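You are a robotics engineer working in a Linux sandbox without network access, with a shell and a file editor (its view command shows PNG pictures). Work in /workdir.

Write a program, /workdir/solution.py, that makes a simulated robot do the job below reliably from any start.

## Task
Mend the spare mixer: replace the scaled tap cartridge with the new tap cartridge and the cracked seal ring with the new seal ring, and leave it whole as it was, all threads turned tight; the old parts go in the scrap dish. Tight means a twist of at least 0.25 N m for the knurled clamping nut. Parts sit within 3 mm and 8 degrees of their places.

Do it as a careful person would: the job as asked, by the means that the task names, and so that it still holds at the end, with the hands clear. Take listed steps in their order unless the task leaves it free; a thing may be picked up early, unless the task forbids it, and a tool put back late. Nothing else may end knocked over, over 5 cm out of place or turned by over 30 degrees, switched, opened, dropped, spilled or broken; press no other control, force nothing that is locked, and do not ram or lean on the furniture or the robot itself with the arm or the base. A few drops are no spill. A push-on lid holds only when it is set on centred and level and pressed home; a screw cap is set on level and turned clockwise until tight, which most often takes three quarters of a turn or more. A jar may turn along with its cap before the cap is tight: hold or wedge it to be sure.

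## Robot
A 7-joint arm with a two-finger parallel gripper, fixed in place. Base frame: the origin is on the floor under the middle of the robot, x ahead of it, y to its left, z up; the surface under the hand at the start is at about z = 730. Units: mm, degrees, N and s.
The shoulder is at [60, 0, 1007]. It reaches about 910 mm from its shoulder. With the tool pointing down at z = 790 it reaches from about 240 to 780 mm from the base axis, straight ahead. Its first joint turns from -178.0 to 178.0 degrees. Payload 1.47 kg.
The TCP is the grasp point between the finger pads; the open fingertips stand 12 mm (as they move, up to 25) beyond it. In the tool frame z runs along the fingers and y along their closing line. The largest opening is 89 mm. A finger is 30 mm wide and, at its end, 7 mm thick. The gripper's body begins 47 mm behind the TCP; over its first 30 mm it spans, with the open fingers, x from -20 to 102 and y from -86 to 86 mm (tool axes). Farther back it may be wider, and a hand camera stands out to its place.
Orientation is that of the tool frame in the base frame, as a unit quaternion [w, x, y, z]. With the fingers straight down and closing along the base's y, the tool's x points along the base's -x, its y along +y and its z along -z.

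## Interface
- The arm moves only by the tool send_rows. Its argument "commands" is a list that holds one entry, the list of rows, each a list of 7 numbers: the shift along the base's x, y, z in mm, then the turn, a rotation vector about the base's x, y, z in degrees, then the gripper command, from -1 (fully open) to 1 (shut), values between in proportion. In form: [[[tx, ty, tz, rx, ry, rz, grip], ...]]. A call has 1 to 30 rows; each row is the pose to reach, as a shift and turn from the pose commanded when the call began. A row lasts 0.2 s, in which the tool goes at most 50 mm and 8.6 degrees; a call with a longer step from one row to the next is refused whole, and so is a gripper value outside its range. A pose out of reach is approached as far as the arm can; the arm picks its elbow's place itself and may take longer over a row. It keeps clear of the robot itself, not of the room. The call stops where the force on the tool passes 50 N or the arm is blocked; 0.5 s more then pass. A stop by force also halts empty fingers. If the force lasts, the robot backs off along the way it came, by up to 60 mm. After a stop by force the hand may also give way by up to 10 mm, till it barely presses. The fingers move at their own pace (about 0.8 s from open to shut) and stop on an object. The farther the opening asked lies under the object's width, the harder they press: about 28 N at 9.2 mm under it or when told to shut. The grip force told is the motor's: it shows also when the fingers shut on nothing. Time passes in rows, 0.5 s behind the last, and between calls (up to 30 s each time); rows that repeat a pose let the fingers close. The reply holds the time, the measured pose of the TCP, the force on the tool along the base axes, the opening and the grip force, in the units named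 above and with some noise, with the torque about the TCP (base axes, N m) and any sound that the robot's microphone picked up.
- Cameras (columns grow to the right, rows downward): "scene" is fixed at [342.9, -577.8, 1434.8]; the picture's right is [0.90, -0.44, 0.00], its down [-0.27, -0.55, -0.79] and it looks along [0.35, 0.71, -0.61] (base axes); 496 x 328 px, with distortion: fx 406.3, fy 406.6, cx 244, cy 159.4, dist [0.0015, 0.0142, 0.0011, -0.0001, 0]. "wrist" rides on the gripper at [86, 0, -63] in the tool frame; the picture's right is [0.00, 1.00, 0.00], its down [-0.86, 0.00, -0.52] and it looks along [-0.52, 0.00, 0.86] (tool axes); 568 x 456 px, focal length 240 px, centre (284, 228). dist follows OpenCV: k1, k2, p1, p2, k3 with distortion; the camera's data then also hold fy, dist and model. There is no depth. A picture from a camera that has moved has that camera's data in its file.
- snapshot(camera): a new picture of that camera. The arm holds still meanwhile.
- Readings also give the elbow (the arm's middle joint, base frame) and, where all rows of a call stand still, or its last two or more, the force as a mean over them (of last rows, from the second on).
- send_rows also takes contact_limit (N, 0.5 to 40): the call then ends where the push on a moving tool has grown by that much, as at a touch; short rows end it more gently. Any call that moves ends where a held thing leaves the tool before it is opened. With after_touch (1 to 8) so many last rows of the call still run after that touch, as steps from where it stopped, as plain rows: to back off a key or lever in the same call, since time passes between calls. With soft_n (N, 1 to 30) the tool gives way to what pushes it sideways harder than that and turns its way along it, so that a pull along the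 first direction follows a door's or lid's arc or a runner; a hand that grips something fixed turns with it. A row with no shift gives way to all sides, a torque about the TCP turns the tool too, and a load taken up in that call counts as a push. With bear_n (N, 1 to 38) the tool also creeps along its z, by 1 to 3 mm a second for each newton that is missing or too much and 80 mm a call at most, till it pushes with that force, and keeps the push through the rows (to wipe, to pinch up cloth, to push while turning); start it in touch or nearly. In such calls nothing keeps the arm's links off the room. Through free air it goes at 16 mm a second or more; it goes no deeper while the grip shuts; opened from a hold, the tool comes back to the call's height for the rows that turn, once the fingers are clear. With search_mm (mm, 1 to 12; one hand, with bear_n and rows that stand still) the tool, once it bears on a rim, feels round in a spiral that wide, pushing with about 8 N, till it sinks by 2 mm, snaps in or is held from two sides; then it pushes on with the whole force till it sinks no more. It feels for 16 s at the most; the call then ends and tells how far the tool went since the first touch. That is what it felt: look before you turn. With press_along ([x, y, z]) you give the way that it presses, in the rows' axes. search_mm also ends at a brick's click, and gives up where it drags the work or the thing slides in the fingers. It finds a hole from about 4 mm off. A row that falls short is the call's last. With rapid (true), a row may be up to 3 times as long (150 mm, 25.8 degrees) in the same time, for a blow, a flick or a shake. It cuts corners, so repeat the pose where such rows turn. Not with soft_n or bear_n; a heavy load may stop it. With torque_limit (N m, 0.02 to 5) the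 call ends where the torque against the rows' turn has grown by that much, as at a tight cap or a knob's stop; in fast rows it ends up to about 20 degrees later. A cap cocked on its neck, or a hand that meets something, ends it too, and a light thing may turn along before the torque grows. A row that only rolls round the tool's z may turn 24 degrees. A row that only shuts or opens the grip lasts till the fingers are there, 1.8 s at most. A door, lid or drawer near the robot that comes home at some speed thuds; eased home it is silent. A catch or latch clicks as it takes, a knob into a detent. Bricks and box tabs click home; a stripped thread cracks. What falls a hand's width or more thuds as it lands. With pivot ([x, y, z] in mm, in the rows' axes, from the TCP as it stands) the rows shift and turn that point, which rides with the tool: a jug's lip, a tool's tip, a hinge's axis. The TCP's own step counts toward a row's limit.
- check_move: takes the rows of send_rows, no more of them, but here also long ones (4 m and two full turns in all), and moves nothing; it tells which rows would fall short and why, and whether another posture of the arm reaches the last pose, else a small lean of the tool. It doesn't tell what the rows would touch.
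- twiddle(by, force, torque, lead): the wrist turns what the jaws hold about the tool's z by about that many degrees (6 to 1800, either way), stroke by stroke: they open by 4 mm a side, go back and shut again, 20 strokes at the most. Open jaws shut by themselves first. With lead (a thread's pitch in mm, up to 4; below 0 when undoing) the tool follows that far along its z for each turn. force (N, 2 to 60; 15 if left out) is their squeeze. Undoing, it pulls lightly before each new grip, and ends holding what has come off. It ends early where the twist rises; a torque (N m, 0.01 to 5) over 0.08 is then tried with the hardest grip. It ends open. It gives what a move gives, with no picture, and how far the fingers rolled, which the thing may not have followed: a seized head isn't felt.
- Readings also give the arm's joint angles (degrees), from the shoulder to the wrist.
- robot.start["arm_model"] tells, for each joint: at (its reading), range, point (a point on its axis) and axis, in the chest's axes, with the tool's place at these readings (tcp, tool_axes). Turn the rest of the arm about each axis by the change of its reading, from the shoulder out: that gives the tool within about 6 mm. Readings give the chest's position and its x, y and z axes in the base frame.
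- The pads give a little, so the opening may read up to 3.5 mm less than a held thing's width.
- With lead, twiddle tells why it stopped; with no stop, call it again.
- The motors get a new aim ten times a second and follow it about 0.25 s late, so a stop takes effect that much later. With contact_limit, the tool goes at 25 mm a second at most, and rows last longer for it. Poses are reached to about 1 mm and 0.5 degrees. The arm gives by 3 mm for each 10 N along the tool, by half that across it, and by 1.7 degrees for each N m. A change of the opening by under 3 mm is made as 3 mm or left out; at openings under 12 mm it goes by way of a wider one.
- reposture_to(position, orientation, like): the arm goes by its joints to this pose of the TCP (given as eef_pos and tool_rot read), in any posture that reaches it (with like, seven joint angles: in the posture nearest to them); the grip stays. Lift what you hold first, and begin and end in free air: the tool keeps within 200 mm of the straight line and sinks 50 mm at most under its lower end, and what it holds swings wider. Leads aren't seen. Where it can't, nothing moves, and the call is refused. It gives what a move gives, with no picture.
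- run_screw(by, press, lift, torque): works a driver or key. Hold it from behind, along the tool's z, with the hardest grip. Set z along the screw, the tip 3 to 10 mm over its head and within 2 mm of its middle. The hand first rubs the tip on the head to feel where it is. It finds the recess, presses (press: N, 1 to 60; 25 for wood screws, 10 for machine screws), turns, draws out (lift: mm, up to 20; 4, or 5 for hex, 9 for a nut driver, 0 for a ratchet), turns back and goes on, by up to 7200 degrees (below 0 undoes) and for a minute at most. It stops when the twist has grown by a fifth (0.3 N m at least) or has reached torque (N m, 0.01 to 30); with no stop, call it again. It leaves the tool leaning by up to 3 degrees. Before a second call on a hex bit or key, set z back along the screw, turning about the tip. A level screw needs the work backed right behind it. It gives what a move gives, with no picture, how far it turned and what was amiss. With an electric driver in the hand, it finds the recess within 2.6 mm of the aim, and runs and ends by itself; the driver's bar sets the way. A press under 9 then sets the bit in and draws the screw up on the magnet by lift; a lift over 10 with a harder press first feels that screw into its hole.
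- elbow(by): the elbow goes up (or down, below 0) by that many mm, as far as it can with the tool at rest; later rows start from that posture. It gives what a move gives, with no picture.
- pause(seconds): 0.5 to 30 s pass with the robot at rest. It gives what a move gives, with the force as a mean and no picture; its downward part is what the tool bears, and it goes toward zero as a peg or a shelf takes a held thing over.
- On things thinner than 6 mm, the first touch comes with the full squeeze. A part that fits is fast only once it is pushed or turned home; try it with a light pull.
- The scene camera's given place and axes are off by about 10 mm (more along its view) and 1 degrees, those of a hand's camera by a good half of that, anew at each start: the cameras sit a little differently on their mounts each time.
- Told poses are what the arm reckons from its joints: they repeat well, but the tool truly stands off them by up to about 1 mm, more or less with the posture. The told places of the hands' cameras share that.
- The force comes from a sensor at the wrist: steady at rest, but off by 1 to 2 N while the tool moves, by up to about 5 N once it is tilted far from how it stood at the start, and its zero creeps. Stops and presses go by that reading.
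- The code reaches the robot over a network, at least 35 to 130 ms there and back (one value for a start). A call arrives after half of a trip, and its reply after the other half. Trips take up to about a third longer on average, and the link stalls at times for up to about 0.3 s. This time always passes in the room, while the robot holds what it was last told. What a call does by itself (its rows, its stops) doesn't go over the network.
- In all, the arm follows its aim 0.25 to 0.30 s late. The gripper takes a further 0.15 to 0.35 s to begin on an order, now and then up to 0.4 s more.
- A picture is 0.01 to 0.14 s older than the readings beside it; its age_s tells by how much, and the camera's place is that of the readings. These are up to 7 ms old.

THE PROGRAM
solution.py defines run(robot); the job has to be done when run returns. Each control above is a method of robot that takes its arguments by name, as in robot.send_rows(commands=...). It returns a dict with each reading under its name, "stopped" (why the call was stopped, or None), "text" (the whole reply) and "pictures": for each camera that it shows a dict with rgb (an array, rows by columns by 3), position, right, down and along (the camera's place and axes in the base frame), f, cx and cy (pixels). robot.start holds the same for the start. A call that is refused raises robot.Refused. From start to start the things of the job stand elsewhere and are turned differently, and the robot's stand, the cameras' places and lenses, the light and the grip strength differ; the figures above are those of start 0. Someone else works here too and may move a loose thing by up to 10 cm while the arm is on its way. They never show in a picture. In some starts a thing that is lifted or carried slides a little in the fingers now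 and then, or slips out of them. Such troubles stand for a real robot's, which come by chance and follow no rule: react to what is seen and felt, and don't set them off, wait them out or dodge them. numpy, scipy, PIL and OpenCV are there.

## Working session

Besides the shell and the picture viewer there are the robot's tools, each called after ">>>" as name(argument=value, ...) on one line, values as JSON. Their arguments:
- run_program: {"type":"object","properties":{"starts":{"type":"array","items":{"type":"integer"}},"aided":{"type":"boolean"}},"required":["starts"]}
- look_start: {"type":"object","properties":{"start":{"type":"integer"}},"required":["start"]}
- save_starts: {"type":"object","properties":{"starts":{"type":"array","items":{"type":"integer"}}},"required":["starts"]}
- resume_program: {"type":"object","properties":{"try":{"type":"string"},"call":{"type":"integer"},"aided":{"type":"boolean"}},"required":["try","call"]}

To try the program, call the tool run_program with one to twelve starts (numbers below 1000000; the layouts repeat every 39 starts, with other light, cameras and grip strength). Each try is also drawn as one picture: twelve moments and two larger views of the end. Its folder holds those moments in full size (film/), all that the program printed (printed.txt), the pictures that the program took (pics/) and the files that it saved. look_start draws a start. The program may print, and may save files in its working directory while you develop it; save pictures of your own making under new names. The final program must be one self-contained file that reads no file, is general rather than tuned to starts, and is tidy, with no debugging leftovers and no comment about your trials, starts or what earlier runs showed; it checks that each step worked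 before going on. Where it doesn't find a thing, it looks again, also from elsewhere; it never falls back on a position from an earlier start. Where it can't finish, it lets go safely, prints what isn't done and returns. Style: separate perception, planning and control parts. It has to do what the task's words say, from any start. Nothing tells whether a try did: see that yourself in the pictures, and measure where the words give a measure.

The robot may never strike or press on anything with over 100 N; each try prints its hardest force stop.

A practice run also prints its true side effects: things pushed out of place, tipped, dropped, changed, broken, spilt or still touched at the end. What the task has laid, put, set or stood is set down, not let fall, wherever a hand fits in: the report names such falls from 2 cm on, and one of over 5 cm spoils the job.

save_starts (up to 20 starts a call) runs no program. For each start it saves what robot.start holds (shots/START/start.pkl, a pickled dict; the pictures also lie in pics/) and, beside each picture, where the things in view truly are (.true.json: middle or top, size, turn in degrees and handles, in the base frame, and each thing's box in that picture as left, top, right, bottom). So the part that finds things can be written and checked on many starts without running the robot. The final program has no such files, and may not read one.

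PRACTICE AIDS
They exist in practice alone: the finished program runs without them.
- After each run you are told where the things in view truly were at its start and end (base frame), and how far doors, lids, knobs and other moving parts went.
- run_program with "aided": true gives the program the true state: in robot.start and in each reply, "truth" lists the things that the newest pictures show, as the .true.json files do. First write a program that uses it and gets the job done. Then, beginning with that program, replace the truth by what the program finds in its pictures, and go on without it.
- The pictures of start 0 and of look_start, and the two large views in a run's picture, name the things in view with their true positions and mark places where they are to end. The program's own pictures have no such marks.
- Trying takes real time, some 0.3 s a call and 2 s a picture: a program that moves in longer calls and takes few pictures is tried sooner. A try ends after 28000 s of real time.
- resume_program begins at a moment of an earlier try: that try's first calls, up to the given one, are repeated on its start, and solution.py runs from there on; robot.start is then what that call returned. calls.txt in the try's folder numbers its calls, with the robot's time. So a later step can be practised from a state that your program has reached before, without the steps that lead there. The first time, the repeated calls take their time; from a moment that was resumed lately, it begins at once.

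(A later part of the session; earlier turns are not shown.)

```bash
cd /workdir; cat src/4_planning.py
```

```text
# =====================================================================================
# Planning
# =====================================================================================

DOWN = np.diag([-1.0, 1.0, -1.0, 1.0])
UPPER_ARM, FOREARM, FOREARM_CRANK, WRIST_OFFSET, TOOL_LENGTH = 297.7, 351.2, 12.7, 76.0, 247.0
ROOMY = 15.0
CRUISE_HEIGHT = 80.0
RING_DEPTH, RING_DROP = 8.0, 6.0

Posture = namedtuple("Posture", "wrist stretch bend roll")


class NoWay(Trouble):
    """No move was found that does what is wanted."""


def posture(tool):
    """How the arm stands at a tool pose with its elbow up: the wrist's place, bend and roll."""
    along = tool[:3, 2]
    flange = tool[:3, 3] - TOOL_LENGTH * along - SHOULDER_AT
    outward = forearm = level(heading(flange))
    for _ in range(6):
        aside = unit(forearm - along * (forearm @ along))
        wrist = flange - WRIST_OFFSET * aside
        stretch = float(np.linalg.norm(wrist))
        cosine = (FOREARM ** 2 + stretch ** 2 - UPPER_ARM ** 2) / (2 * FOREARM * stretch)
        slope = np.arcsin(wrist[2] / stretch) - np.arccos(min(cosine, 1.0)) - np.radians(FOREARM_CRANK)
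        forearm = level(heading(wrist)) * np.cos(slope) + UP * np.sin(slope)
    bend = np.degrees(np.arccos(np.clip(forearm @ along, -1, 1))) if aside @ outward > 0 else 0.0
    return Posture(wrist + SHOULDER_AT, stretch, bend, heading((aside @ tool[:3, 0], -aside @ tool[:3, 1])))


def reachable(tool, slack=0.0):
    """Whether the arm takes this pose well inside its limits; slack 1 uses up the margins."""
    arm = posture(tool)
    return (200 < arm.stretch < 638 + 7 * slack and arm.bend > 22 - 10 * slack
            and abs(arm.roll) < 150 + 30 * slack)


def pulled_in(tool):
    """The pose moved towards the robot as far as its reach needs."""
    for _ in range(60):
        if posture(tool).stretch < 637:
            break
        tool = shift(-5 * level(heading(tool[:3, 3] - SHOULDER_AT))) @ tool
    return tool


def lean_and_yaw(tool):
    """A tool's turn as a lean (a level rotation vector) after a yaw from pointing straight down."""
    along = tool[:3, 2]
    lean = unit(np.cross(along, UP)) * np.degrees(np.arccos(np.clip(-along[2], -1, 1)))
    return lean, heading(-(turn(-lean) @ tool)[:3, 0])


def lean_of(tool):
    return 180 - tilt_of(tool)


def line(start, end, roll=None, step=25.0, turning=8.0):
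    """The poses of a straight move; given the wrist's roll, it turns the way that the wrist can."""
    (lean, yaw), (last_lean, last_yaw) = lean_and_yaw(start), lean_and_yaw(end)
    swing = wrap(heading(end[:3, 3] - SHOULDER_AT) - heading(start[:3, 3] - SHOULDER_AT))
    natural = 0.0 if roll is None else roll - posture(end).roll + swing
    twist = natural + wrap(last_yaw - yaw - natural)
    count = max(apart(start, end) / step, (abs(twist) + np.linalg.norm(last_lean - lean)) / turning, 1)
    return [shift(start[:3, 3] + share * (end - start)[:3, 3]) @ turn(lean + share * (last_lean - lean))
            @ turn(0, 0, yaw + share * twist) @ DOWN
            for share in np.linspace(0, 1, int(np.ceil(count)) + 1)[1:]]


def hand_points(opening, load=()):
    """Points all over the hand and its load, each a thing with its pose in the hand."""
    return np.vstack([skin_of(finger_shape(opening), 8), skin_of(palm_shape(opening) + camera_shape(), 15),
                      *(apply(hold, thing.skin) for thing, hold in load)])


def clearance(tools, hand, things):
    """For each tool pose, the room between the things and the hand or the wrist."""
    points = np.vstack([apply(tool, hand) for tool in tools])
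    wrists = np.array([posture(tool).wrist for tool in tools])
    return np.minimum(gaps(points, things, 25).reshape(len(tools), -1).min(axis=1),
                      gaps(wrists, things, 90) - 65)


def lowest(tool, hand):
    return float(apply(tool, hand)[:, 2].min())


def raised(tool, z):
    return pulled_in(shift(0, 0, max(z - tool[2, 3], 0)) @ tool)


def way_out(tool, hand, things):
    """The pose, near this one, from which the hand can go straight up; None if it is shut in."""
    need = min(ROOMY, clearance([tool], hand, things)[0]) - 2
    shifts = [0 * UP, -50 * tool[:3, 2], -100 * tool[:3, 2] if lean_of(tool) > 5 else 0 * UP,
              *(3 * UP + reach * level(angle) for reach in (20, 50, 100) for angle in range(0, 360, 30))]
    best = None, min(need, 2.0)
    for vector in shifts:
        free = shift(vector) @ tool
        path = line(tool, free, step=10) + line(free, raised(free, TABLE + 260), step=15)
        room = clearance(path, hand, things).min()
        if room > best[1] and reachable(free, 1.0):
            if room >= need:
                return free
            best = free, room
    return best[0]


def route(start, roll, goal, hand, things):
    """The legs of a move that keeps clear of the things: straight if short, else up and over."""
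    ends = clearance([start, goal], hand, things)
    direct = line(start, goal, roll, 10)
    if (np.linalg.norm((goal - start)[:2, 3]) < 30 and all(reachable(tool, 1.0) for tool in direct)
            and clearance(direct, hand, things).min() >= min(ROOMY, *ends) - 2
            and min(lowest(tool, hand) for tool in direct) > min(lowest(start, hand), lowest(goal, hand)) - 1):
        return [line(start, goal, roll)]
    out, back = way_out(start, hand, things), way_out(goal, hand, things)
    if out is not None and back is not None:
        for z in np.arange(min(out[2, 3], back[2, 3]), TABLE + 450, 20):
            high, far = raised(out, z), raised(back, z)
            cruise = [high] + line(high, far, roll, 15)
            if (min(lowest(tool, hand) for tool in cruise) >= TABLE + CRUISE_HEIGHT
                    and all(reachable(tool, 1.0) for tool in cruise[1:])
                    and clearance(cruise, hand, things).min() >= ROOMY - 2):
                legs = [(start, out), (out, high), (high, far, roll), (far, back, None, 14), (back, goal, None, 14)]
                return [line(*leg) for leg in legs if not np.allclose(leg[0], leg[1], atol=1e-3)]
    raise NoWay("there is no free way for the hand")


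def high_lookout(bearing, roll):
    """A pose close to the robot and high over the table, with the wrist at this roll."""
    return shift(380 * level(bearing) + UP * (TABLE + 370)) @ turn(0, 0, bearing - roll - 180) @ DOWN


def low_lookout(tool, hand, things):
    """The pose on the way out from this one where the hand is just above all loose things."""
    out = way_out(tool, hand, things)
    if out is None:
        raise NoWay("there is no free way for the hand")
    return raised(out, out[2, 3] + TABLE + CRUISE_HEIGHT - lowest(out, hand))


def over_stack(tool, load, world):
    """The pose straight over this one at which the load is clear of the mixer."""
    top = max(thing.points[:, 2].max() for thing in world.stack())
    return shift(0, 0, max(0.0, top + 16 - min(lowest(tool @ hold, thing.skin) for thing, hold in load))) @ tool


def hunting_grounds(thing, world):
    """Where to look for a missing thing: places, each with a distance and bearings to look from."""
    mixer = world.mixer.pose[:3, 3]
    if thing.last_place is not None:
        for bearing in (-70, 70):
            yield np.r_[thing.last_place[:2], TABLE + 20], 250, (bearing,)
    places = mixer + grid(400, 200)
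    reach = np.linalg.norm((places - SHOULDER_AT)[:, :2], axis=1)
    places = places[(reach > 300) & (reach < 760) & (world.within_area(places) > 90)]
    for place in sorted(places, key=lambda place: np.linalg.norm(place - mixer)):
        yield place, 280, (-80, 80)


def viewpoint(points, distance, mount, hand, things, cost):
    """The tool pose with the least cost from which the camera sees the points, about so far off."""
    target, options = points.mean(axis=0), []
    others = [(thing.shape, thing.pose) for thing in things]
    for yaw in range(0, 360, 15):
        tool = turn(0, 0, yaw) @ DOWN
        tool = pulled_in(shift(target - apply(tool @ mount, (0, 0, distance))) @ tool)
        for _ in range(12):
            if clearance([tool], hand, things)[0] >= ROOMY:
                break
            tool = raised(tool, tool[2, 3] + 20)
        camera = tool @ mount
        local = apply(inverse(camera), points)
        seen = (np.abs(local[:, :2]) < local[:, 2:] * (1.05, 0.85)).all(axis=1)
        seen &= ~hidden_by([(blind_shape(89), tool), *others], points, camera[:3, 3])
        if reachable(tool):
            options.append((cost(tool, camera[:3, 3] - target) + 300 * (1 - seen.mean()), yaw, tool))
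    if not options:
        raise NoWay("there is no place to look from")
    return min(options)[2]


def hand_on(grip, spin, pitch=0.0):
    """The tool's pose in the frame of a part that it holds."""
    pinch, inset = (grip.tips, 0.0) if pitch == 0 else (grip.pinch, min(grip.pinch - 2.5, 9.0))
    return (grip.frame @ turn(0, 0, spin) @ shift(0, grip.aside, pinch) @ turn(0, pitch, 0) @ DOWN
            @ shift(0, 0, inset - fingertip(grip.width)))


def holding_of(part, grip, tool):
    """The tool's pose in the frame of a part.

    The frame of a round part that is tumbled or taken by its wall is first turned to the hand.
    """
    holding = inverse(part.pose) @ tool
    if grip.aside or part.round and tilt_of(part.pose) > 30:
        return turn(0, 0, 90 - heading(holding[:3, 1])) @ holding
    return holding


def hold_of(part, grip, tool):
    """The part's pose in the hand once the fingers have drawn it to their middle."""
    hold = inverse(holding_of(part, grip, tool))
    return shift(0, -grip.aside - apply(hold @ grip.frame, (0, 0, grip.pinch))[1], 0) @ hold


def kept_off_floor(tool, grip, floor):
    """The pose moved so that a leaning finger's lower corner stays off the floor: aside first, and then up."""
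    fingers = lattice((-15, 15), (-grip.width / 2 - 7, grip.width / 2 + 7), (fingertip(grip.width),))
    lacking = max(0.0, floor + grip.floor - lowest(tool, fingers))
    aside = min(lacking / max(abs(tool[2, 0]), 0.1), lean_of(tool) / 3, 13.0)
    tool = tool @ shift(np.sign(tool[2, 0]) * aside, 0, 0)
    return shift(0, 0, max(0.0, floor + grip.floor - lowest(tool, fingers))) @ tool


def clears_floor(tool, hand, floor):
    """Whether the hand stays off the floor, with room to spare behind the fingers."""
    return (apply(tool, hand)[:, 2] - 8 * (hand[:, 2] < -30)).min() > floor - 1


def backed_off(tool, part, opening):
    """The pose along the tool's axis at which the fingertips are clear of the part."""
    nearest = apply(inverse(tool), part.points)[:, 2].min()
    return tool @ shift(0, 0, min(0.0, nearest - fingertip(opening) - 14))


def is_handy(tool, grip):
    """Whether the hand can work like this on the table: not too flat, and with its fingers side by side."""
    return lean_of(tool) < 66 and abs(tool[2, 1]) < grip.askew


def strain(tool, room):
    """A cost for a tool pose: little room, lean, a wrist rolled far, and an arm near its limits."""
    return (2 * max(0.0, 14 - room) + 10 * max(0.0, 4 - room) + 0.4 * lean_of(tool)
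            + (posture(tool).roll / 60) ** 2 + 25 * (not reachable(tool)))


def grasps(part, grip, pitches, world):
    """The tool poses that can take the part as it lies, each with its cost, best first."""
    fixed = world.on_mixer(part)
    floor = world.floor_at(part.middle)
    things = world.known(*world.stack()) if fixed else world.known(part)
    hand, closing, options = hand_points(grip.opening), hand_points(grip.width + 3), []
    for spin, pitch in itertools.product(grip.spins, pitches):
        holding = hand_on(grip, spin, pitch)
        ideal = part.pose @ (kept_off_floor(holding, grip, 0) if is_handy(holding, grip) else holding)
        if not is_handy(ideal, grip):
            continue
        tool = kept_off_floor(ideal, grip, floor)
        entry = backed_off(tool, part, grip.opening)
        if (tool[2, 3] - ideal[2, 3] < 16 and clears_floor(tool, hand, floor)
                and reachable(tool, 0.6) and reachable(entry, 0.8)
                and (grip.aside or gaps(apply(tool, closing), [part], 1).min() > 0)):
            room = room_for(line(entry, tool, step=20) + [entry], hand, things, world)
            if room > 1.5:
                options.append((strain(tool, room) + 200 * abs(tool[2, 1]), tool))
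    return sorted(options, key=lambda option: option[0])


def room_for(tools, hand, things, world):
    """The least clearance at these poses, where the dish's floor counts as a floor."""
    lift = shift(0, 0, 0 if world.within_dish(tools[0][:3, 3]) < -20 else 6)
    return clearance([lift @ tool for tool in tools], hand, things).min()


def transfer(part, goals, world):
    """The best way to take the part and bring it to one of the goals, which come with their costs.

    Gives the grip and the tool pose that takes it, or None.
    """
    best, fitting = (np.inf, None), any(pose[2, 3] > TABLE + 80 for _, pose in goals)
    for rank, grip in enumerate(part.grips):
        options = [(cost + 15 * rank, tool, holding_of(part, grip, tool))
                   for cost, tool in grasps(part, grip, grip.fitting if fitting else grip.moving, world)]
        options = [option for option in options if goals and is_handy(goals[0][1] @ option[2], grip)]
        for cost, tool, holding in options[:60]:
            if cost < best[0]:
                extra, goal = best_goal(part, grip, holding, goals, world, best[0] - cost)
                if goal is not None:
                    best = cost + extra - 1, (grip, tool)
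    return best[1]


def best_goal(part, grip, holding, goals, world, limit=np.inf):
    """Of the goals, the one that is best reached with the tool so posed in the part's frame."""
    hand, best, tried = hand_points(grip.opening), (limit, None), 0
    for cost, goal in goals:
        tool = goal @ holding
        if cost >= best[0] or tried > 40:
            break
        if (is_handy(tool, grip) and cost + strain(tool, ROOMY) < best[0] and reachable(tool, 0.3)
                and reachable(shift(0, 0, 45) @ tool, 0.6)
                and clears_floor(tool, hand, world.floor_at(goal[:3, 3]))):
            tried += 1
            things = world.known(part, *(world.stack() if goal[2, 3] > TABLE + 80 else ()))
            room = room_for([tool, tool @ shift(0, 0, -30)], hand, things, world)
            if room > 4 and cost + strain(tool, room) < best[0]:
                best = cost + strain(tool, room), goal
    return best


def free_spots(part, world, rest):
    """Poses for the part on the open table, each with its cost, best first.

    On its side, it lies so that the hand can lean over its top to stand it up.
    """
    mixer = world.mixer.pose[:3, 3]
    places = mixer + grid(400, 25)
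    reach = np.linalg.norm((places - SHOULDER_AT)[:, :2], axis=1)
    things = world.known(part)
    room = np.minimum(gaps(places + 20 * UP, things, 120), gaps(places + 100 * UP, things, 120))
    costs = 0.1 * np.linalg.norm(places - mixer, axis=1) + 0.4 * (100 - room).clip(0)
    costs += 0.5 * (reach - 520).clip(0) * (tilt_of(rest) > 30)
    usable = np.flatnonzero((reach > 330) & (reach < 660) & (room > 65) & (world.within_area(places) > 180))
    options = []
    for index in usable[np.argsort(costs[usable])][:25]:
        for yaw in range(0, 360, 30):
            pose = upright(*places[index], yaw) @ rest
            top = pose[:3, 2] * (1, 1, 0)
            if abs(top @ (places[index] - SHOULDER_AT)) < 0.4 * reach[index]:
                needed = np.vstack([apply(pose, part.skin[::5]), places[index] + 30 * UP + np.outer((80, 140), top)])
                options.append((costs[index] + 0.5 * (70 - gaps(needed, things, 70).min()), pose))
    return sorted(options, key=lambda option: option[0])


def dish_spots(part, world, rest):
    """Poses for the part in the dish, each with its cost, best first."""
    options, things = [], world.known(part, world.dish)
    for x, y, yaw in itertools.product(range(-45, 46, 15), range(-24, 25, 12), range(0, 360, 30)):
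        pose = world.dish.pose @ upright(x, y, DISH_FLOOR, yaw) @ rest
        points = apply(pose, part.skin[::3])
        inside, room = world.within_dish(points).min(), gaps(points, things, 60).min()
        if inside > 6 and room > 5:
            options.append((0.4 * (40 - min(inside, 40)) + 0.3 * (60 - room), pose))
    return sorted(options, key=lambda option: option[0])


def stroke(part, direction, length, world):
    """How shut fingers best push a part so far in a direction.

    Gives the tool's poses: to come in, behind the part, and at the end; or None.
    """
    hand, tips = hand_points(0), lattice((-15, 0, 15), (-7, 7), (fingertip(0),))
    point, ahead, things = apply(part.pose, (0, 0, part.grips[0].pinch)), level(direction), world.known(part)
    leans = [0 * UP, *(angle * level(direction + side) for angle in (25, 50) for side in range(0, 360, 45))]
    floor, options = world.floor_at(point), []
    for yaw, lean in itertools.product(SIDES, leans):
        tool = turn(lean) @ turn(0, 0, direction + yaw) @ DOWN
        tool = shift(point - apply(tool, (0, 0, fingertip(0)))) @ tool
        tool = shift(0, 0, floor + max(3.0, 0.4 * (point[2] - floor)) - lowest(tool, tips)) @ tool
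        if not (reachable(tool, 1.0) and clears_floor(tool, hand, floor)):
            continue
        while gaps(apply(tool, hand), [part], 9).min() < 6:
            tool = shift(-2 * ahead) @ tool
        entry, end = backed_off(tool, part, 0), shift((6 + length) * ahead) @ tool
        tools = [tool, *line(tool, entry, step=15), *line(tool, end, step=15)]
        if room_for([tool], hand, things, world) > 1.5 and all(reachable(pose, 0.7) for pose in tools):
            room = room_for(tools, hand, things, world)
            cost = strain(tool, room) + 10 * (yaw % 180 == 0) + 2 * gaps(apply(tool, tips), [part], 50).min()
            options += [(cost, len(options), (entry, tool, end))] * int(room > 1.5)
    return min(options)[2] if options else None


def shoving(part, world):
    """The stroke that best brings a part out into the open; None if there is none."""
    things, points, moves = world.known(part), part.points[::2] + 6 * UP * world.in_dish(part), []
    for direction, length in itertools.product(range(0, 360, 15), (30, 60, 100, 150)):
        rooms = [gaps(points + way * level(direction), things, 50).min() for way in spread_over(0, length, 8)]
        end = part.middle + length * level(direction)
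        if min(rooms) > min(rooms[0], 2) - 2:
            awkward = max(0.0, abs(np.linalg.norm((end - SHOULDER_AT)[:2]) - 460) - 120)
            cost = 0.1 * length + 0.3 * awkward - rooms[-1] - 0.3 * gaps(end[None] + 90 * UP, things, 100)[0]
            moves.append((cost, direction, length))
    return next(filter(None, (stroke(part, *move[1:], world) for move in sorted(moves))), None)


def turned_round(pose):
    """A round part's goal in all its turns."""
    return [(0.0, pose @ turn(0, 0, yaw)) for yaw in range(0, 360, 15)]


def levelling(ring, cartridge, bottom, things, margin):
    """How to take a hanging ring from outside, level it and lower it round its cartridge.

    Gives the cost and the tool's poses: to come in, to take it, and on the way down to the height
    of its underside at the bottom; or None if that leaves less room than the margin.
    """
    ring = ring @ turn(180, 0, 0) @ shift(0, 0, -8) if ring[2, 2] < 0 else ring
    middle, tilt, axis = apply(ring, (0, 0, 4)), tilt_of(ring), apply(cartridge, (0, -0.7, 0))
    direction = heading(ring[:3, 2]) if tilt > 10 else heading(middle - axis)
    squared = turn(unit(np.cross(UP, ring[:3, 2])) * tilt) @ turn(0, 0, direction)
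    clear = max(middle[2] + 2.5, axis[2] + SHOULDER + 6) if tilt > 10 or middle[2] > axis[2] + SHOULDER else middle[2] + 3
    flat = turn(0, 0, direction)
    stations = [shift(middle) @ squared, shift(middle + 2.5 * UP) @ squared, shift(*middle[:2], clear) @ flat,
                shift(*axis[:2], clear) @ flat, shift(*axis[:2], bottom + 4) @ flat]
    hand, options = hand_points(ROUND_GRIP.opening), []
    ways = [(spin, 1) for spin in (within(15) if tilt > 10 else ALL_ROUND)]
    for spin, pitch in ways + list(itertools.product((0, 180), (0, 0.5))):
        holding = (turn(0, -pitch * tilt, 0) @ turn(0, 0, spin) @ DOWN
                   @ shift(0, 0, RING_DEPTH - fingertip(ROUND_GRIP.width)))
        tools = [station @ holding for station in stations]
        tools.insert(0, tools[0] @ shift(0, 0, -45))
        if all(reachable(tool, 1 - margin / 6) for tool in tools):
            room = clearance(tools[:-1] + [shift(0, 0, 10) @ tools[-1]], hand, things).min()
            if room > margin:
                options.append((strain(tools[1], room) + strain(tools[-1], room) + 3 * pitch
                                + 6 * (tilt > 10 and spin % 180 > 0), len(options), tools))
    return (min(options)[0], min(options)[2]) if options else None


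def unhooking_spots(cartridge, rider, world):
    """Where to stand a cartridge so that the ring that rides on it can be led down; best first."""
    options, things = [], world.known()
    for extra, spots in ((0, dish_spots(cartridge, world, cartridge.standing)[:120]),
                         (80, free_spots(cartridge, world, cartridge.standing)[:48])):
        for cost, pose in spots:
            plans = list(itertools.takewhile(bool, (
                levelling(pose @ turn(0, 0, swing) @ rider, pose, pose[2, 3] + RING_DROP, things, 6)
                for swing in (-12, 12))))
            if len(plans) == 2:
                options.append((extra + cost + max(plan[0] for plan in plans), pose))
    return sorted(options, key=lambda option: option[0])


def hooking_spots(cartridge, world):
    """Where on a fitted cartridge's shoulder a ring can be laid by its wall; best first.

    The ring lies to one side, which leaves room for the finger that is inside it.
    """
    options, things = [], world.known(cartridge, world.new_ring)
    for side in (0, 90, 180):
        pose = cartridge.pose @ turn(0, 0, side - 90) @ shift(0, 7.3, SHOULDER)
        plan = levelling(perched(cartridge.pose, heading(pose[:3, 1])), cartridge.pose,
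                         world.seat(world.new_ring)[2, 3], things, 6)
        if plan:
            options.append((plan[0], pose))
    return sorted(options, key=lambda option: option[0])
```

```bash
cd /workdir; cat src/5_control.py; sed -n 1,300p src/6_skills.py
```

```text
# =====================================================================================
# Control
# =====================================================================================

class Lost(Trouble):
    """The part left the fingers."""


class Arm:
    """The arm and its gripper, moved by poses.  The aim is the pose that was last commanded."""

    ROWS = 30
    WIDEST = 89.0

    def __init__(self, robot):
        self.robot, self.sounds = robot, []
        self.note(robot.start)
        self.aim, self.grip = self.tool, -1.0

    def note(self, reply):
        self.tool = shift(np.array(reply["eef_pos"], float))
        self.tool[:3, :3] = Rotation.from_quat(np.roll(reply["tool_rot"], -1)).as_matrix()
        self.width, self.joints = reply["width"], reply["joint angles"]
        self.force = np.array(reply["contact_force"], float)
        self.text, self.stopped = reply["text"], reply["stopped"] or ""
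        self.sounds += re.findall(r"\b(snap|pop)\b", self.text)

    @property
    def roll(self):
        return self.joints[6]

    def is_at(self, pose, near=1.1):
        return is_near(self.tool, pose, near, near)

    def call(self, control, **arguments):
        try:
            self.note(getattr(self.robot, control)(**arguments))
        except self.robot.Refused as refusal:
            raise Trouble(f"the robot refused a move: {refusal}") from refusal

    def pause(self):
        self.call("pause", seconds=1.0)

    def picture(self):
        return self.robot.snapshot(camera="wrist")["pictures"]["wrist"]

    def send(self, rows, **options):
        """Run rows of a shift and a turn, and tell whether they ran to their end."""
        rows = np.array(rows, float)
        self.call("send_rows", commands=[[[*row, self.grip] for row in rows.tolist()]], **options)
        whole = not (self.stopped or "out of reach" in self.text or "bear_n" in options)
        if whole:
            self.aim = shift(self.aim[:3, 3] + rows[-1, :3]) @ turn(rows[-1, 3:]) @ shift(-self.aim[:3, 3]) @ self.aim
        elif "row's line" in self.stopped and np.abs(rows[:, 3:]).max() < 0.01:
            along = unit(rows[-1, :3])
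            self.aim = shift(along * (along @ (self.tool - self.aim)[:3, 3])) @ self.aim
        else:
            self.aim = self.tool
        if "left the tool" in self.stopped:
            raise Lost("the part slipped out of the fingers")
        return whole

    def move(self, poses, **options):
        """Go through the poses, and tell whether the last was reached without a stop."""
        while poses:
            rows = [np.r_[(pose - self.aim)[:3, 3], turn_between(self.aim, pose)] for pose in poses[:self.ROWS]]
            rows = list(itertools.takewhile(lambda row: np.linalg.norm(row[3:]) < 160, rows))
            if not self.send(rows, **options):
                return False
            poses = poses[len(rows):]
        return True

    def follow(self, legs):
        """Go along legs through free air, slowing down at their ends."""
        whole = self.move([pose for leg in legs for pose in leg + 2 * leg[-1:]])
        if "force" in self.stopped or "blocked" in self.stopped:
            raise Trouble("the hand met something on its way")
        if not self.is_at(self.aim):
            self.aim = self.tool
        return whole

    def feel(self, goal, limit, step=1.5):
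        """Go straight to the goal but stop at a touch, and tell whether the way was free."""
        return self.move(line(self.aim, goal, step=step), contact_limit=limit)

    def lift(self, height, step=5.0):
        return self.move(line(self.aim, shift(0, 0, height) @ self.aim, step=step))

    def open(self, width):
        grip = float(np.clip(1 - 2 * width / self.WIDEST, -1, 1))
        if grip != self.grip:
            self.grip = grip
            self.send(np.zeros((2, 6)))

    def shut(self):
        self.open(0)

    def spin(self, angle, rise=0.0, step=20.0, **options):
        """Roll an upright tool, anticlockwise from above, and tell whether it went all the way."""
        shares = np.linspace(0, 1, min(self.ROWS, int(abs(angle) / step) + 1) + 1)[1:]
        return self.send([(0, 0, share * rise, 0, 0, share * angle) for share in shares], **options)

    def search(self, force, width):
        """Bear down on a rim and feel round for the hole."""
        self.send(np.zeros((3, 6)), bear_n=force, search_mm=width, press_along=[0, 0, -1])

    def raise_elbow(self):
        if abs(self.joints[2]) > 25:
            self.call("elbow", by=200)
            self.aim = self.aim if self.is_at(self.aim) else self.tool


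# =====================================================================================
# Skills
# =====================================================================================

class Fitter:
    """Looks, takes, carries and puts, and keeps the world up to date as it goes."""

    def __init__(self, robot):
        self.arm, self.world = Arm(robot), World()
        self.first_sight = robot.start["pictures"]["wrist"], self.arm.tool, self.arm.width
        self.camera = Camera(*self.first_sight[:2])
        self.load, self.grip = {}, None

    # ----- moving and looking -----

    def hand(self):
        return hand_points(self.arm.width, self.load.items())

    def go(self, goal):
        """Bring the hand to a pose in free air."""
        for _ in range(4):
            if self.arm.is_at(goal):
                return
            if self.arm.tool[2, 3] > TABLE + 130 and apart(self.arm.tool, goal) > 60:
                self.arm.raise_elbow()
            self.arm.follow(route(self.arm.aim, self.arm.roll, goal, self.hand(), self.world.known()))
            self.check_grip()
        if not self.arm.is_at(goal, 2.5):
            raise Trouble("the arm does not get where it should")

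    def look(self):
        return self.camera.view(self.arm.picture(), self.arm.tool, self.arm.width, self.load.items())

    def look_at(self, points, distance, bearing=None):
        """Take a picture of the points; the bearing is the camera's, seen from them."""
        def cost(tool, towards):
            aside = 0.0 if bearing is None else abs(wrap(heading(towards) - bearing))
            return aside + 0.1 * abs(posture(tool).roll - self.arm.roll) + 0.1 * np.linalg.norm(towards)
        self.go(viewpoint(points, distance, self.camera.mount, self.hand(), self.world.known(), cost))
        return self.look()

    def look_round(self, place, distance, bearings):
        """Pictures of a place from bearings that are counted from its far side."""
        bearings = sorted(bearings, reverse=self.arm.roll < 0)
        return [self.look_at(place[None], distance, heading(place - SHOULDER_AT) + bearing)
                for bearing in bearings]

    def look_round_mixer(self, bearings=(-135, -50, 50, 135)):
        return self.look_round(apply(self.world.mixer.pose, (30, 0, 100)), 230, bearings)

    # ----- finding -----

    def survey(self):
        """Find the mixer from high up, then from close by, and then the card behind it."""
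        world, arm, camera = self.world, self.arm, self.camera
        middle = heading(self.first_sight[1][:3, 3]) / 2
        if world.known():
            self.go(high_lookout(middle, np.copysign(125, arm.roll)))
        camera.mount = camera.told_mount
        for thing in world.things:
            thing.pose = None
        views = [camera.view(*self.first_sight)]
        for bearing in (middle, middle - 30, middle + 30):
            for roll in np.copysign(125, arm.roll) * np.array((1, -1)):
                arm.follow([line(arm.aim, high_lookout(bearing, roll), arm.roll)])
                views.append(self.look())
            guess, score = search_table(world.whole, views, world)
            if score >= 0.15:
                break
        else:
            world.mistakes.clear()
            raise Trouble("the mixer is nowhere to be seen")
        world.assembled_at(camera.calibrate(world.whole.shape, guess, views))
        world.card.pose = search_card(views, world).pose
        close = self.look_round_mixer()
        facing = max((world.mixer.pose @ turn(0, 0, yaw) for yaw in (0, 180)),
                     key=lambda pose: likeness(world.whole, pose, views + close, [], blur=1.2)[0])
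        world.assembled_at(camera.calibrate(world.whole.shape, facing, views + close))
        if likeness(world.whole, world.mixer.pose, close, [])[0] < LIKELY:
            world.mistakes.append((world.whole, guess))
            raise Trouble("the mixer does not look as it should")
        world.card.pose = search_card(views, world).pose
        return close

    def sighted(self, thing, views):
        """Update a loose thing's pose from the pictures, and tell whether they show it."""
        seen = locate(thing, views, self.world)
        if seen is None or seen.score < PLAIN and (thing.pose is None or not is_near(seen.pose, thing.pose, 15, 60)):
            return self.confirmed(thing, seen)
        self.world.place(thing, seen.pose)
        return True

    def confirmed(self, thing, seen):
        """Have a close look at a sighting, with an open mind as to how the thing lies; tell whether it is true."""
        if seen is None:
            return False
        views = self.look_round(apply(seen.pose, thing.centre), 130 + thing.radius, (-100, 0, 100))
        pose, score = search_table(thing, views, self.world)
        if score >= LIKELY:
            self.world.place(thing, pose)
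        else:
            self.world.mistakes.append((thing, seen.pose))
        return score >= LIKELY

    def find(self, thing, views=()):
        """Find a loose thing: in the pictures at hand, where it was last, and then all over the table."""
        if views and self.sighted(thing, views):
            return
        for place, distance, bearings in hunting_grounds(thing, self.world):
            with contextlib.suppress(NoWay):
                views = self.look_round(place, distance, bearings)
                if self.confirmed(thing, locate(thing, views, self.world, HINT)):
                    return
        self.world.mistakes.clear()
        raise Trouble(f"the {thing.name} is nowhere to be seen")

    def find_rib(self, cartridge):
        """Look at a standing cartridge's sides, one after the other, until its rib shows."""
        views, tried, others = [], [], self.world.around(cartridge)
        for _ in range(5):
            views.append(self.look_at(cartridge.points[::20], 170, tried[-1] if tried else None))
            before = cartridge.pose
            self.find(cartridge, views[-1:])
            if apart(before, cartridge.pose) > 8:
                views, tried = views[-1:], []
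            self.sighted(cartridge, views)
            cartridge.pose, contrast = keyed_pose(cartridge, views, others)
            sides = [cartridge.pose @ turn(0, 0, side) for side in SIDES]
            unseen = [heading(-pose[:3, 1]) for pose in sides if rib_contrast(pose, views, others) is None]
            unseen = [side for side in unseen if all(abs(wrap(side - bearing)) > 45 for bearing in tried)]
            if contrast > 0.55 or not unseen:
                return
            tried.append(unseen[0])

    def found_on_cartridge(self, ring, cartridge):
        """See how a ring sits round a standing cartridge, and tell whether it is there."""
        world, views, fixed = self.world, [], self.world.on_mixer(cartridge)
        expected = None if ring_height(ring, cartridge) is None else heading(ring.middle - cartridge.middle)
        ring.pose = None
        for bearings in ((-70, 70), (0,), (140,)):
            views += self.look_round(apply(cartridge.pose, (0, 0, 35)), 160, bearings)
            if not fixed:
                self.sighted(cartridge, views)
            elif ring_is_seated(world.mixer, views):
                world.note_seated(ring)
                return True
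            perches = HOOKED + (ON_NECK if fixed else ON_FLOOR)
            pose, score = ring_on(cartridge.pose, ring, perches, expected, views, world.around())
            if score >= SURE:
                world.place(ring, pose)
                return True
        return False

    def found_by_mixer(self, part):
        """Look for a part on top of the mixer and round its foot, and tell whether it is there."""
        world = self.world
        yaw = heading((world.mixer.pose if part.pose is None else part.pose)[:3, 0])
        views = self.look_round(apply(world.mixer.pose, (0, 0, 130)), 190, (-100, 0, 100))
        part.pose = None
        if world.partner(part) and ring_is_seated(world.mixer, views):
            world.note_seated(part)
            return True
        above, below = pose_on_mixer(part, yaw, views, world), locate(part, views, world, HINT)
        if below is not None and below.score > above.score and self.confirmed(part, below):
            return True
        if world.partner(part):
            there = above.score >= SURE and apart(above.pose, world.seat(part)) >= 4
        else:
            there = above.score >= HINT
        if there:
            world.place(part, above.pose)
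        return there

    def retrieve(self, part):
        """Find a part that is astray: round its cartridge, on the mixer, or on the table."""
        world, cartridge = self.world, self.world.partner(part)
        if part not in world.astray:
            return

        def fell_on(thing, height):
            away = part.last_place - thing.pose[:3, 3]
            return away[2] > height and np.hypot(*away[:2]) < 100
        if (cartridge and cartridge.pose is not None and tilt_of(cartridge.pose) < 20
                and fell_on(cartridge, 0) and self.found_on_cartridge(part, cartridge)):
            return
        if not (fell_on(world.mixer, 90) and self.found_by_mixer(part)):
            try:
                self.find(part)
            except Trouble:
                if not self.found_by_mixer(part):
                    raise

    # ----- taking -----

    def check_grip(self):
        if self.load and self.arm.width < max(self.grip.width - 5, 1.5):
            raise Lost("the fingers are empty")

    def grasp(self, part, grip, tool):
        """Close the fingers on a part that is known to be where the tool pose expects it."""
        entry = backed_off(tool, part, grip.opening)
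        self.arm.open(grip.opening)
        self.go(entry)
        self.arm.feel(tool, 5, 3.0)
        if self.arm.is_at(tool, 2.5):
            self.arm.shut()
            if abs(self.arm.width - grip.width) < 3.5:
                self.load, self.grip, part.pose = {part: hold_of(part, grip, self.arm.tool)}, grip, None
                return
            self.arm.open(grip.opening)
        self.arm.feel(entry, 10, 4.0)
        self.world.mistakes.append((part, part.pose))
        self.world.doubt(part, part.pose)
        raise Trouble(f"the fingers did not get hold of the {part.name}")

    def grasp_in_place(self, part, grip):
        """Take hold of a part that is on the mixer."""
        options = grasps(part, grip, (0,), self.world)
        if not options:
            self.world.doubt(part, part.pose)
            raise Trouble(f"the hand can't get at the {part.name}")
        self.grasp(part, grip, options[0][1])

    def take(self, part, goals, identify=None):
        """Pick a loose part up so that it can go to one of the goals; tell whether there is such a way.

        Where its turn takes several looks to identify, that holds for as long as it stays in its place.
        """
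        for _ in range(4):
            plan = transfer(part, goals, self.world)
            if plan is None:
                return False
            (grip, tool), planned = plan, part.pose
            self.arm.open(grip.opening)
            self.go(low_lookout(backed_off(tool, part, grip.opening), self.hand(), self.world.known()))
            self.find(part, [self.look()])
            if identify and apart(planned, part.pose) < 4:
                part.pose = shift((part.pose - planned)[:3, 3]) @ planned
            if is_near(planned, part.pose, 6, 12):
                self.grasp(part, grip, part.pose @ inverse(planned) @ tool)
                self.lift_clear()
                return True
            if identify:
                identify(part)
        raise Trouble(f"the {part.name} does not stay in its place")

    def shove(self, part):
        """Push a loose part that can't be taken as it lies."""
        arm, world, planned = self.arm, self.world, part.pose
        plan = shoving(part, world)
        if plan is None:
            world.doubt(part, planned)
            raise Trouble(f"the hand can't get at the {part.name}")
        arm.shut()
        self.go(low_lookout(plan[0], self.hand(), world.known()))
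        self.find(part, [self.look()])
        if is_near(planned, part.pose, 6, 12):
            entry, start, end = (shift((part.pose - planned)[:3, 3]) @ tool for tool in plan)
            self.go(entry)
            if arm.feel(start, 4, 3.0):
                arm.feel(end, 8, 3.0)
            gone = shift((arm.tool - start)[:3, 3] * (1, 1, 0))
            arm.feel(shift(-6 * unit((end - start)[:3, 3])) @ gone @ entry, 10, 4.0)
            world.doubt(part, gone @ part.pose)
            self.go(low_lookout(arm.aim, self.hand(), world.known()))
            part.pose = None
            self.find(part, [self.look()])

    def lift_clear(self):
        """Raise what is held out of whatever it stood in."""
        clear = shift(0, 0, 12) @ self.arm.aim
        if self.world.off_axis(clear[:3, 3]) < 45:
            clear = over_stack(clear, self.load.items(), self.world)
        self.arm.move(line(self.arm.aim, clear, step=6.0))
        self.check_grip()

    def check_hold(self, view):
        """See whether the part has slid in the fingers."""
        part, hold = next(iter(self.load.items()))
        seen = held_pose(part, self.arm.tool, hold, view, self.world.around())
        slide = inverse(self.arm.tool) @ seen.pose @ inverse(hold)
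        self.load = {thing: slide @ pose for thing, pose in self.load.items()}

    def regrip(self, roll):
        """Take a new grip on a part that stays where it is, with the wrist at this roll."""
        self.arm.open(self.grip.width + 11)
        self.arm.spin(self.arm.roll - roll)
        self.arm.shut()
        self.check_grip()

    def let_go(self):
        """Give up the hold: set down whatever is still between the fingers, and get the hand clear."""
        arm, world, load, self.load = self.arm, self.world, self.load, {}
        arm.pause()
        for part, hold in load.items():
            world.doubt(part, arm.tool @ hold)
            part.pose = part.pose if world.on_mixer(part) else None
        if arm.width > 2.5:
```

```bash
cd /workdir; sed -n 301,500p src/6_skills.py; cat src/7_job.py
```

```text
            with contextlib.suppress(Lost):
                arm.feel(shift(0, 0, TABLE - lowest(arm.aim, self.hand())) @ arm.aim, 3, 3.0)
        arm.open(self.grip.opening)
        arm.feel(pulled_in(arm.aim @ shift(0, 0, -40)), 10, 4.0)

    # ----- putting -----

    def tool_for(self, goal):
        """The tool pose that has the held part at the goal."""
        return goal @ inverse(next(iter(self.load.values())))

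    def choose_goal(self, goals):
        part, hold = next(iter(self.load.items()))
        return best_goal(part, self.grip, inverse(hold), goals, self.world)[1]

    def release(self, opening=None):
        """Let go of what is held and draw the hand back."""
        tool, load, self.load = self.arm.tool, self.load, {}
        for thing, hold in load.items():
            self.world.doubt(thing, tool @ hold)
        self.arm.open(opening or self.grip.opening)
        self.arm.feel(backed_off(self.arm.aim, next(iter(load)), self.grip.opening), 10, 4.0)

    def put(self, goals):
        """Set the held part down at the best of the goals that the function gives; tell whether it can."""
        part, world = next(iter(self.load)), self.world
        for slack in (10, 10, 20, 20):
            goal = self.choose_goal(goals())
            if goal is None:
                return False
            self.go(low_lookout(shift(0, 0, 30) @ self.tool_for(goal), self.hand(), world.known()))
            view, dish = self.look(), world.dish.pose
            self.check_hold(view)
            if world.within_dish(goal[:3, 3]) > 0:
                self.find(world.dish, [view])
                if not is_near(dish, world.dish.pose, 5, 5):
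                    continue
            tool = self.tool_for(goal)
            self.go(shift(0, 0, 30) @ tool)
            free = (self.arm.feel(shift(0, 0, 10) @ tool, 4, 3.0)
                    and self.arm.feel(shift(0, 0, -12) @ tool, 3, 1.0))
            if not free and self.arm.tool[2, 3] < tool[2, 3] + slack:
                self.release()
                part.pose = None if part.poised and tilt_of(goal) > 30 else goal
                self.find(part, [self.look()])
                return True
            self.lift_clear()
            self.review()
        raise Trouble(f"the {part.name} can't be set down")

    def park(self):
        """Set the held part down on the open table, upright if the hold allows."""
        part = next(iter(self.load))
        for rest in part.rests:
            if self.put(lambda: free_spots(part, self.world, rest)):
                return
        raise Lost(f"there is no place to reach with the {part.name}")

    def review(self):
        """Look anew at all that lies loose."""
        views = self.look_round_mixer()
        for thing in self.world.loose():
            self.sighted(thing, views)

    # ----- fitting -----

    def set_on(self, goals, slack, force, width):
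        """Lower the held part to within the slack of a goal on the mixer; give the tool pose that has it there.

        Where it does not go on, it is put aside for a fresh grip.
        """
        part = next(iter(self.load))
        for _ in range(2):
            goal = self.choose_goal(goals)
            if goal is None:
                break
            self.go(over_stack(self.tool_for(goal), self.load.items(), self.world))
            self.check_hold(self.look())
            tool = self.tool_for(goal)
            self.go(over_stack(tool, self.load.items(), self.world))
            if self.lower_onto(tool, slack, force, width):
                return tool
            self.lift_clear()
        self.park()
        raise Trouble(f"the {part.name} does not go on the mixer")

    def sink(self, tool, force=4.0):
        """Go straight down to a touch; give how far that is short of the tool pose."""
        self.arm.feel(shift(0, 0, tool[2, 3] - 3 - self.arm.aim[2, 3]) @ self.arm.aim, force)
        return self.arm.tool[2, 3] - tool[2, 3]

    def lower_onto(self, tool, slack, force, width):
        """Lower the held part to within the slack of its place, feeling for the way where it sticks."""
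        for _ in range(3):
            if self.sink(tool) <= slack:
                return True
            self.arm.search(force, width)
        return self.arm.tool[2, 3] - tool[2, 3] <= slack

    def hop_down(self, tool):
        """Lower a ring round a loose cartridge, which a push would drag: where it catches, try beside."""
        across = unit(tool[:3, 0] * (1, 1, 0))
        for x, y in ((2, 0), (-2, 0), (0, 1.8), (0, -1.8), (4, 0), (-4, 0), (0, 0)):
            if self.sink(tool, 2.5) < 10:
                return
            self.arm.lift(4)
            height = self.arm.aim[2, 3] - tool[2, 3]
            self.arm.move(line(self.arm.aim, shift(x * across + y * np.cross(UP, across) + height * UP) @ tool))

    def key_in(self, tool):
        """Press a cartridge that sits on its rib and turn it, until the rib drops into its slot."""
        arm, stops = self.arm, 0
        arm.lift(-5, 1.0)
        for sweep in (-12, *18 * [21]):
            if arm.roll < -140:
                arm.lift(5)
                self.regrip(arm.roll + 270)
                arm.lift(-5, 1.0)
            pressed_at = arm.tool[2, 3]
            stops = 0 if arm.spin(sweep, step=0.7, torque_limit=0.2) else stops + 1
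            if stops:
                arm.spin(-2.5 * np.sign(sweep))
            if stops == 2 or arm.tool[2, 3] < pressed_at - 1.5:
                break
            if stops:
                arm.lift(pressed_at - arm.tool[2, 3] - 3.5, 1.0)
        self.sink(tool)

    def lead_down(self, ring, cartridge):
        """Take a ring that is caught on a cartridge from outside, level it and lead it down."""
        world, fixed = self.world, self.world.on_mixer(cartridge)
        bottom = world.seat(ring)[2, 3] if fixed else cartridge.pose[2, 3] + RING_DROP
        plan = levelling(ring.pose, cartridge.pose, bottom, world.known(ring, cartridge), 1)
        if plan is None:
            world.doubt(ring, ring.pose)
            raise Trouble(f"the hand can't get at the {ring.name}")
        entry, tool, *way, last = plan[1]
        self.grasp(ring, ROUND_GRIP, tool)
        for station in way:
            self.arm.move(line(self.arm.aim, station, step=3.0, turning=4.0))
        if fixed:
            self.lower_onto(last, 2.5, 5, 2.5)
        else:
            self.hop_down(last)
        self.release()


# =====================================================================================
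# The job
# =====================================================================================

STROKE = 135.0
THREAD_TURN = 600.0
SNUG, TIGHT = 0.3, 0.45

Step = namedtuple("Step", "words advance needed", defaults=(True,))


class Job:
    """The steps of the repair.

    Each call of a step does what comes next, going by how things stand, and tells whether the step
    is done.  So a step can be taken up again from wherever it was broken off.
    """

    def __init__(self, robot):
        self.fitter = Fitter(robot)
        self.arm, self.world = self.fitter.arm, self.fitter.world
        self.nut_threaded = True

    def steps(self):
        """The steps in their order; the later ones can't do without those that are needed."""
        world = self.world
        return [Step("find the things", self.find_things),
                Step("take the handle off", lambda: self.take_off(world.handle)),
                Step("take the dome cover off", lambda: self.take_off(world.dome)),
                Step("undo the clamping nut", lambda: self.take_off(world.nut)),
                Step("take the scaled cartridge and the cracked ring out", self.take_out_old_parts),
                Step("put the old parts in the scrap dish", self.scrap_old_parts, False),
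                Step("fit the new cartridge", lambda: self.insert(world.new_cartridge)),
                Step("fit the new ring", self.fit_ring),
                Step("screw the clamping nut tight", self.fit_nut),
                Step("press the dome cover on", lambda: self.press_on(world.dome)),
                Step("press the handle on", lambda: self.press_on(world.handle)),
                Step("see that the old parts are in the scrap dish", self.check_dish, False),
                Step("see that the mixer is whole", self.check_mixer, False)]

    def find_things(self):
        views = self.fitter.survey()
        for thing in (self.world.dish, self.world.new_cartridge, self.world.new_ring):
            self.fitter.find(thing, views)
        return True

    # ----- stripping -----

    def lift_off(self, part):
        self.fitter.grasp_in_place(part, STEM_GRIP if part.grips[0] is BODY_GRIP else part.grips[0])
        if part is self.world.nut and self.nut_threaded:
            self.unscrew()
        self.arm.lift(12, 2.0)
        self.fitter.lift_clear()

    def take_off(self, part):
        self.fitter.retrieve(part)
        if self.world.on_mixer(part):
            self.lift_off(part)
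        if self.fitter.load:
            self.fitter.park()
        return True

    def unscrew(self):
        """Turn the nut stroke by stroke until it follows a light pull."""
        for _ in range(10):
            self.fitter.regrip(STROKE)
            self.arm.spin(2 * STROKE, THREAD_PITCH * 2 * STROKE / 360, 15.0)
            held_at = self.arm.aim
            if self.arm.feel(shift(0, 0, 5) @ held_at, 4, 0.7):
                self.nut_threaded = False
                return
            self.arm.move(line(self.arm.aim, held_at))
        raise Lost("the clamping nut does not come off")

    def hook(self, ring, cartridge):
        """Lift a ring from its seat and hook it over the cartridge's shoulder."""
        ring.pose = self.world.seat(ring)
        self.fitter.grasp_in_place(ring, ROUND_GRIP._replace(spins=(90, 270)))
        self.arm.lift(cartridge.pose[2, 3] + SHOULDER + 2 - self.world.seat(ring)[2, 3], 3.0)
        self.arm.move(line(self.arm.aim, shift(7.7 * self.world.mixer.pose[:3, 1]) @ self.arm.aim, step=2.0))
        self.arm.feel(shift(0, 0, -5) @ self.arm.aim, 2, 0.5)
        self.fitter.release()

    def take_out_old_parts(self):
        """Only what is inside keeps a ring round in the fingers, so it leaves the mixer on its cartridge."""
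        world, fitter = self.world, self.fitter
        ring, cartridge = world.old_ring, world.old_cartridge
        fitter.retrieve(cartridge)
        fitter.retrieve(ring)
        if len(fitter.load) == 2:
            rider = inverse(fitter.load[cartridge]) @ fitter.load[ring]
            if not fitter.put(lambda: unhooking_spots(cartridge, rider, world)):
                fitter.park()
        elif not world.on_mixer(ring):
            return self.take_off(cartridge)
        elif not world.on_mixer(cartridge):
            self.insert(cartridge)
        elif world.is_seated(ring):
            self.hook(ring, cartridge)
        elif (ring_height(ring, cartridge) or 0) < SHOULDER - 3:
            fitter.lead_down(ring, cartridge)
        else:
            fitter.grasp_in_place(cartridge, STEM_GRIP)
            fitter.load[ring], ring.pose = inverse(self.arm.tool) @ ring.pose, None
            self.arm.lift(40, 3.0)
            fitter.lift_clear()
        return False

    def scrap_old_parts(self):
        """An empty ring goes in first, since the hand needs the most room for it."""
        world, fitter = self.world, self.fitter
        ring, cartridge = world.old_ring, world.old_cartridge
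        fitter.retrieve(cartridge)
        fitter.retrieve(ring)
        height = ring_height(ring, cartridge)
        if height is not None and height > 15:
            fitter.lead_down(ring, cartridge)
        elif not world.in_dish(ring):
            if height is not None or not self.scrap(ring):
                self.shift_aside(cartridge if height is not None or world.in_dish(cartridge) else ring)
        elif not world.in_dish(cartridge):
            if not self.scrap(cartridge):
                self.shift_aside(cartridge)
        else:
            return True
        return False

    def scrap(self, part):
        """Bring a loose part to the dish, where it may lie as it does now; tell whether there is a way."""
        world, fitter = self.world, self.fitter
        for rest in part.rests:
            if fitter.load or fitter.take(part, dish_spots(part, world, rest)):
                if fitter.put(lambda: dish_spots(part, world, rest)):
                    return True
        return False

    # ----- putting together -----

    def shift_aside(self, part):
        """Bring a loose part to the open table, as near to upright as one move can."""
        fitter = self.fitter
        if fitter.load or any(fitter.take(part, free_spots(part, self.world, rest)) for rest in part.rests):
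            fitter.park()
        else:
            fitter.shove(part)

    def fetch(self, part, goals, identify=None):
        """Take a part so that it can go on the mixer, by way of the open table if need be."""
        fitter = self.fitter
        fitter.retrieve(part)
        if self.world.on_mixer(part):
            self.lift_off(part)
        if fitter.load:
            return
        for _ in range(7):
            if tilt_of(part.pose) < 30:
                if identify:
                    identify(part)
                if fitter.take(part, goals, identify):
                    return
            self.shift_aside(part)
        raise Trouble(f"the {part.name} can't be taken as it should")

    def insert(self, cartridge):
        world, fitter = self.world, self.fitter
        fitter.retrieve(cartridge)
        if world.is_seated(cartridge):
            world.note_seated(cartridge)
            return True
        goals = [(0.0, world.seat(cartridge))]
        self.fetch(cartridge, goals, fitter.find_rib if cartridge is world.new_cartridge else None)
        tool = fitter.set_on(goals, 14, 8, 4)
        if self.arm.tool[2, 3] > tool[2, 3] + 2.5:
            fitter.key_in(tool)
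        home = self.arm.tool[2, 3] <= tool[2, 3] + 2.5
        fitter.release()
        if home:
            world.note_seated(cartridge)
        return home

    def fit_ring(self):
        world, fitter = self.world, self.fitter
        ring, cartridge = world.new_ring, world.new_cartridge
        fitter.retrieve(ring)
        if world.is_seated(ring):
            return True
        if ring_height(ring, cartridge) is None:
            goals = hooking_spots(cartridge, world)
            self.fetch(ring, goals)
            fitter.set_on(goals, 4.5, 3, 2)
            fitter.release(13)
        else:
            fitter.lead_down(ring, cartridge)
        return False

    def fit_nut(self):
        world, fitter, nut = self.world, self.fitter, self.world.nut
        start = world.seat(nut) @ shift(0, 0, 4)
        self.fetch(nut, turned_round(start))
        fitter.set_on(turned_round(start), 2.5, 6, 3)
        fitter.release()
        world.place(nut, start)
        fitter.grasp_in_place(nut, NUT_GRIP)
        self.nut_threaded = True
        turned = self.tighten()
        fitter.release()
        world.note_seated(nut)
        if turned < THREAD_TURN:
            raise Trouble("the clamping nut does not get tight as it should")
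        return True

    def tighten(self):
        """Turn the nut stroke by stroke; give how far it went till it was tight, or 0 if it never was."""
        arm, turned = self.arm, 0.0
        for _ in range(10):
            self.fitter.regrip(-STROKE)
            free = arm.spin(-2 * STROKE, -THREAD_PITCH * 2 * STROKE / 360, 9.0, torque_limit=SNUG)
            turned += arm.roll + STROKE
            if not free:
                self.fitter.regrip(arm.roll - 40 if arm.roll > 60 else arm.roll)
                if not arm.spin(-20, 0, 1.5, torque_limit=TIGHT) and "torque" in arm.stopped:
                    return turned
        return 0.0

    def press_on(self, part):
        world, fitter, arm = self.world, self.fitter, self.arm
        goals = [(0.0, world.seat(part))]
        self.fetch(part, goals)
        fitter.set_on(goals, 3.5, 5, 3)
        for force in (28, 38):
            arm.sounds.clear()
            arm.feel(shift(0, 0, -force * 0.95) @ arm.aim, force, force / 30)
            arm.lift(0.8 * max(0.0, arm.force[2] - 8), 3.0)
            if arm.sounds[-1:] == ["snap"]:
                fitter.release()
                if arm.sounds[-1] != "snap":
                    raise Trouble(f"the {part.name} does not stay on")
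                world.note_seated(part)
                return True
        fitter.lift_clear()
        fitter.park()
        raise Trouble(f"the {part.name} does not snap on")

    # ----- checking -----

    def check_dish(self):
        world, fitter = self.world, self.fitter
        if not fitter.load:
            views = fitter.look_round(world.dish.middle, 200, (-60, 60))
            fitter.find(world.dish, views)
            for part in (world.old_cartridge, world.old_ring):
                if part not in world.astray and not fitter.sighted(part, views):
                    world.doubt(part, part.pose)
        return self.scrap_old_parts()

    def check_mixer(self):
        """The handle can only be at its place when all that is under it is down."""
        world, seat = self.world, self.world.seat(self.world.handle)
        views = self.fitter.look_round_mixer((-60, 60))
        pose, score = fitted(world.handle, [seat], ON_AXIS, views, world.around(world.handle))[0]
        if score < SURE or not is_near(pose, seat, 3, 8):
            raise Trouble("the handle does not sit as it should")
        return True

    # ----- troubles -----

    def persist(self, step):
        """Carry a step through, picking up after its troubles; give the last one if it can't be done."""
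        troubles = []
        for _ in range(16):
            try:
                if step.advance():
                    return None
            except Trouble as trouble:
                troubles.append(trouble)
                if isinstance(trouble, Lost):
                    self.fitter.let_go()
                if len(troubles) > 6:
                    break
        return troubles[-1] if troubles else Trouble("it does not come right")

    def stand_back(self):
        """Put down what is held and get the hand clear of everything."""
        fitter = self.fitter
        with contextlib.suppress(Trouble):
            if fitter.load:
                fitter.lift_clear()
                fitter.park()
        if fitter.load:
            fitter.let_go()
        with contextlib.suppress(Trouble):
            fitter.go(low_lookout(self.arm.aim, fitter.hand(), self.world.known()))


def run(robot):
    job = Job(robot)
    steps, undone = job.steps(), []
    for index, step in enumerate(steps):
        trouble = job.persist(step)
        if trouble:
            job.stand_back()
            undone.append(f"{step.words} ({trouble})")
            if step.needed:
                undone += [later.words for later in steps[index + 1:]]
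                break
    print("Not done: " + "; ".join(undone) if undone else "The mixer is mended.")
```

```bash
cd /workdir; grep -n "dome" runs/051_start79/trace.txt | head -12 | cut -c1-200; ls runs/051_start79/pics | tail -12; cat dev/show.py
```

```text
18:  35  take_off dome cover
19:  35   grasp dome cover
26:  50     locate dome cover [50] 0.46 [590.6 182.9 750.5] yaw -61 tilt 0 | err [ 0.6 -0.1  0.5] truth yaw -60 tilt 0 0.1s
171: 280  press_on dome cover
172: 280   take dome cover
174: 283     locate dome cover [283] -0.00/0.28/0.51/0.15 [170.5 194.5 756.6] yaw 86 tilt 90 | err [-349.5  -34.5    6.6] truth yaw -61 tilt 0 BADEST 1.1s
176: 283  press_on dome cover
177: 283   take dome cover
179: 284     locate dome cover [284] 0.00/0.32/0.51/0.14 [170.6 194.8 756.6] yaw 87 tilt 90 | err [-349.4  -34.2    6.6] truth yaw -61 tilt 0 BADEST 1.1s
181: 284  press_on dome cover
182: 284   take dome cover
184: 285     locate dome cover [285] 0.00/0.26/0.51/0.14 [170.7 194.8 756.6] yaw 86 tilt 90 | err [-349.3  -34.2    6.6] truth yaw -61 tilt 0 BADEST 1.0s
330_wrist.json
330_wrist.png
331_wrist.json
331_wrist.png
332_wrist.json
332_wrist.png
333_wrist.json
333_wrist.png
335_wrist.json
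335_wrist.png
336_wrist.json
336_wrist.png
# show.py cols k run:call[,call..][:half] ...   overlay of the beliefs held at the next picture
exec(open('/workdir/dev/lib.py').read())
cols,k=int(sys.argv[1]),float(sys.argv[2]); ims=[]
for a in sys.argv[3:]:
    run,calls,*h=a.split(':'); L=Log(run)
    for c in map(int,calls.split(',')):
        w=L.world(c); v=L.view(c,w)
        items=[] if os.environ.get('BARE') else w.around()+[(t.shape,v.tool@hh) for t,hh in v.load]
        if h: ims.append(draw(v,items,apply(v.tool,(0,0,float(h[1]) if len(h)>1 else 40)),int(h[0]),k))
        else: ims.append(draw(v,items,None,0,k))
sheet(ims,cols)
```

```bash
cd /workdir; python3 dev/show.py 2 1 051_start79:50,283
```

```text
(no output)
```

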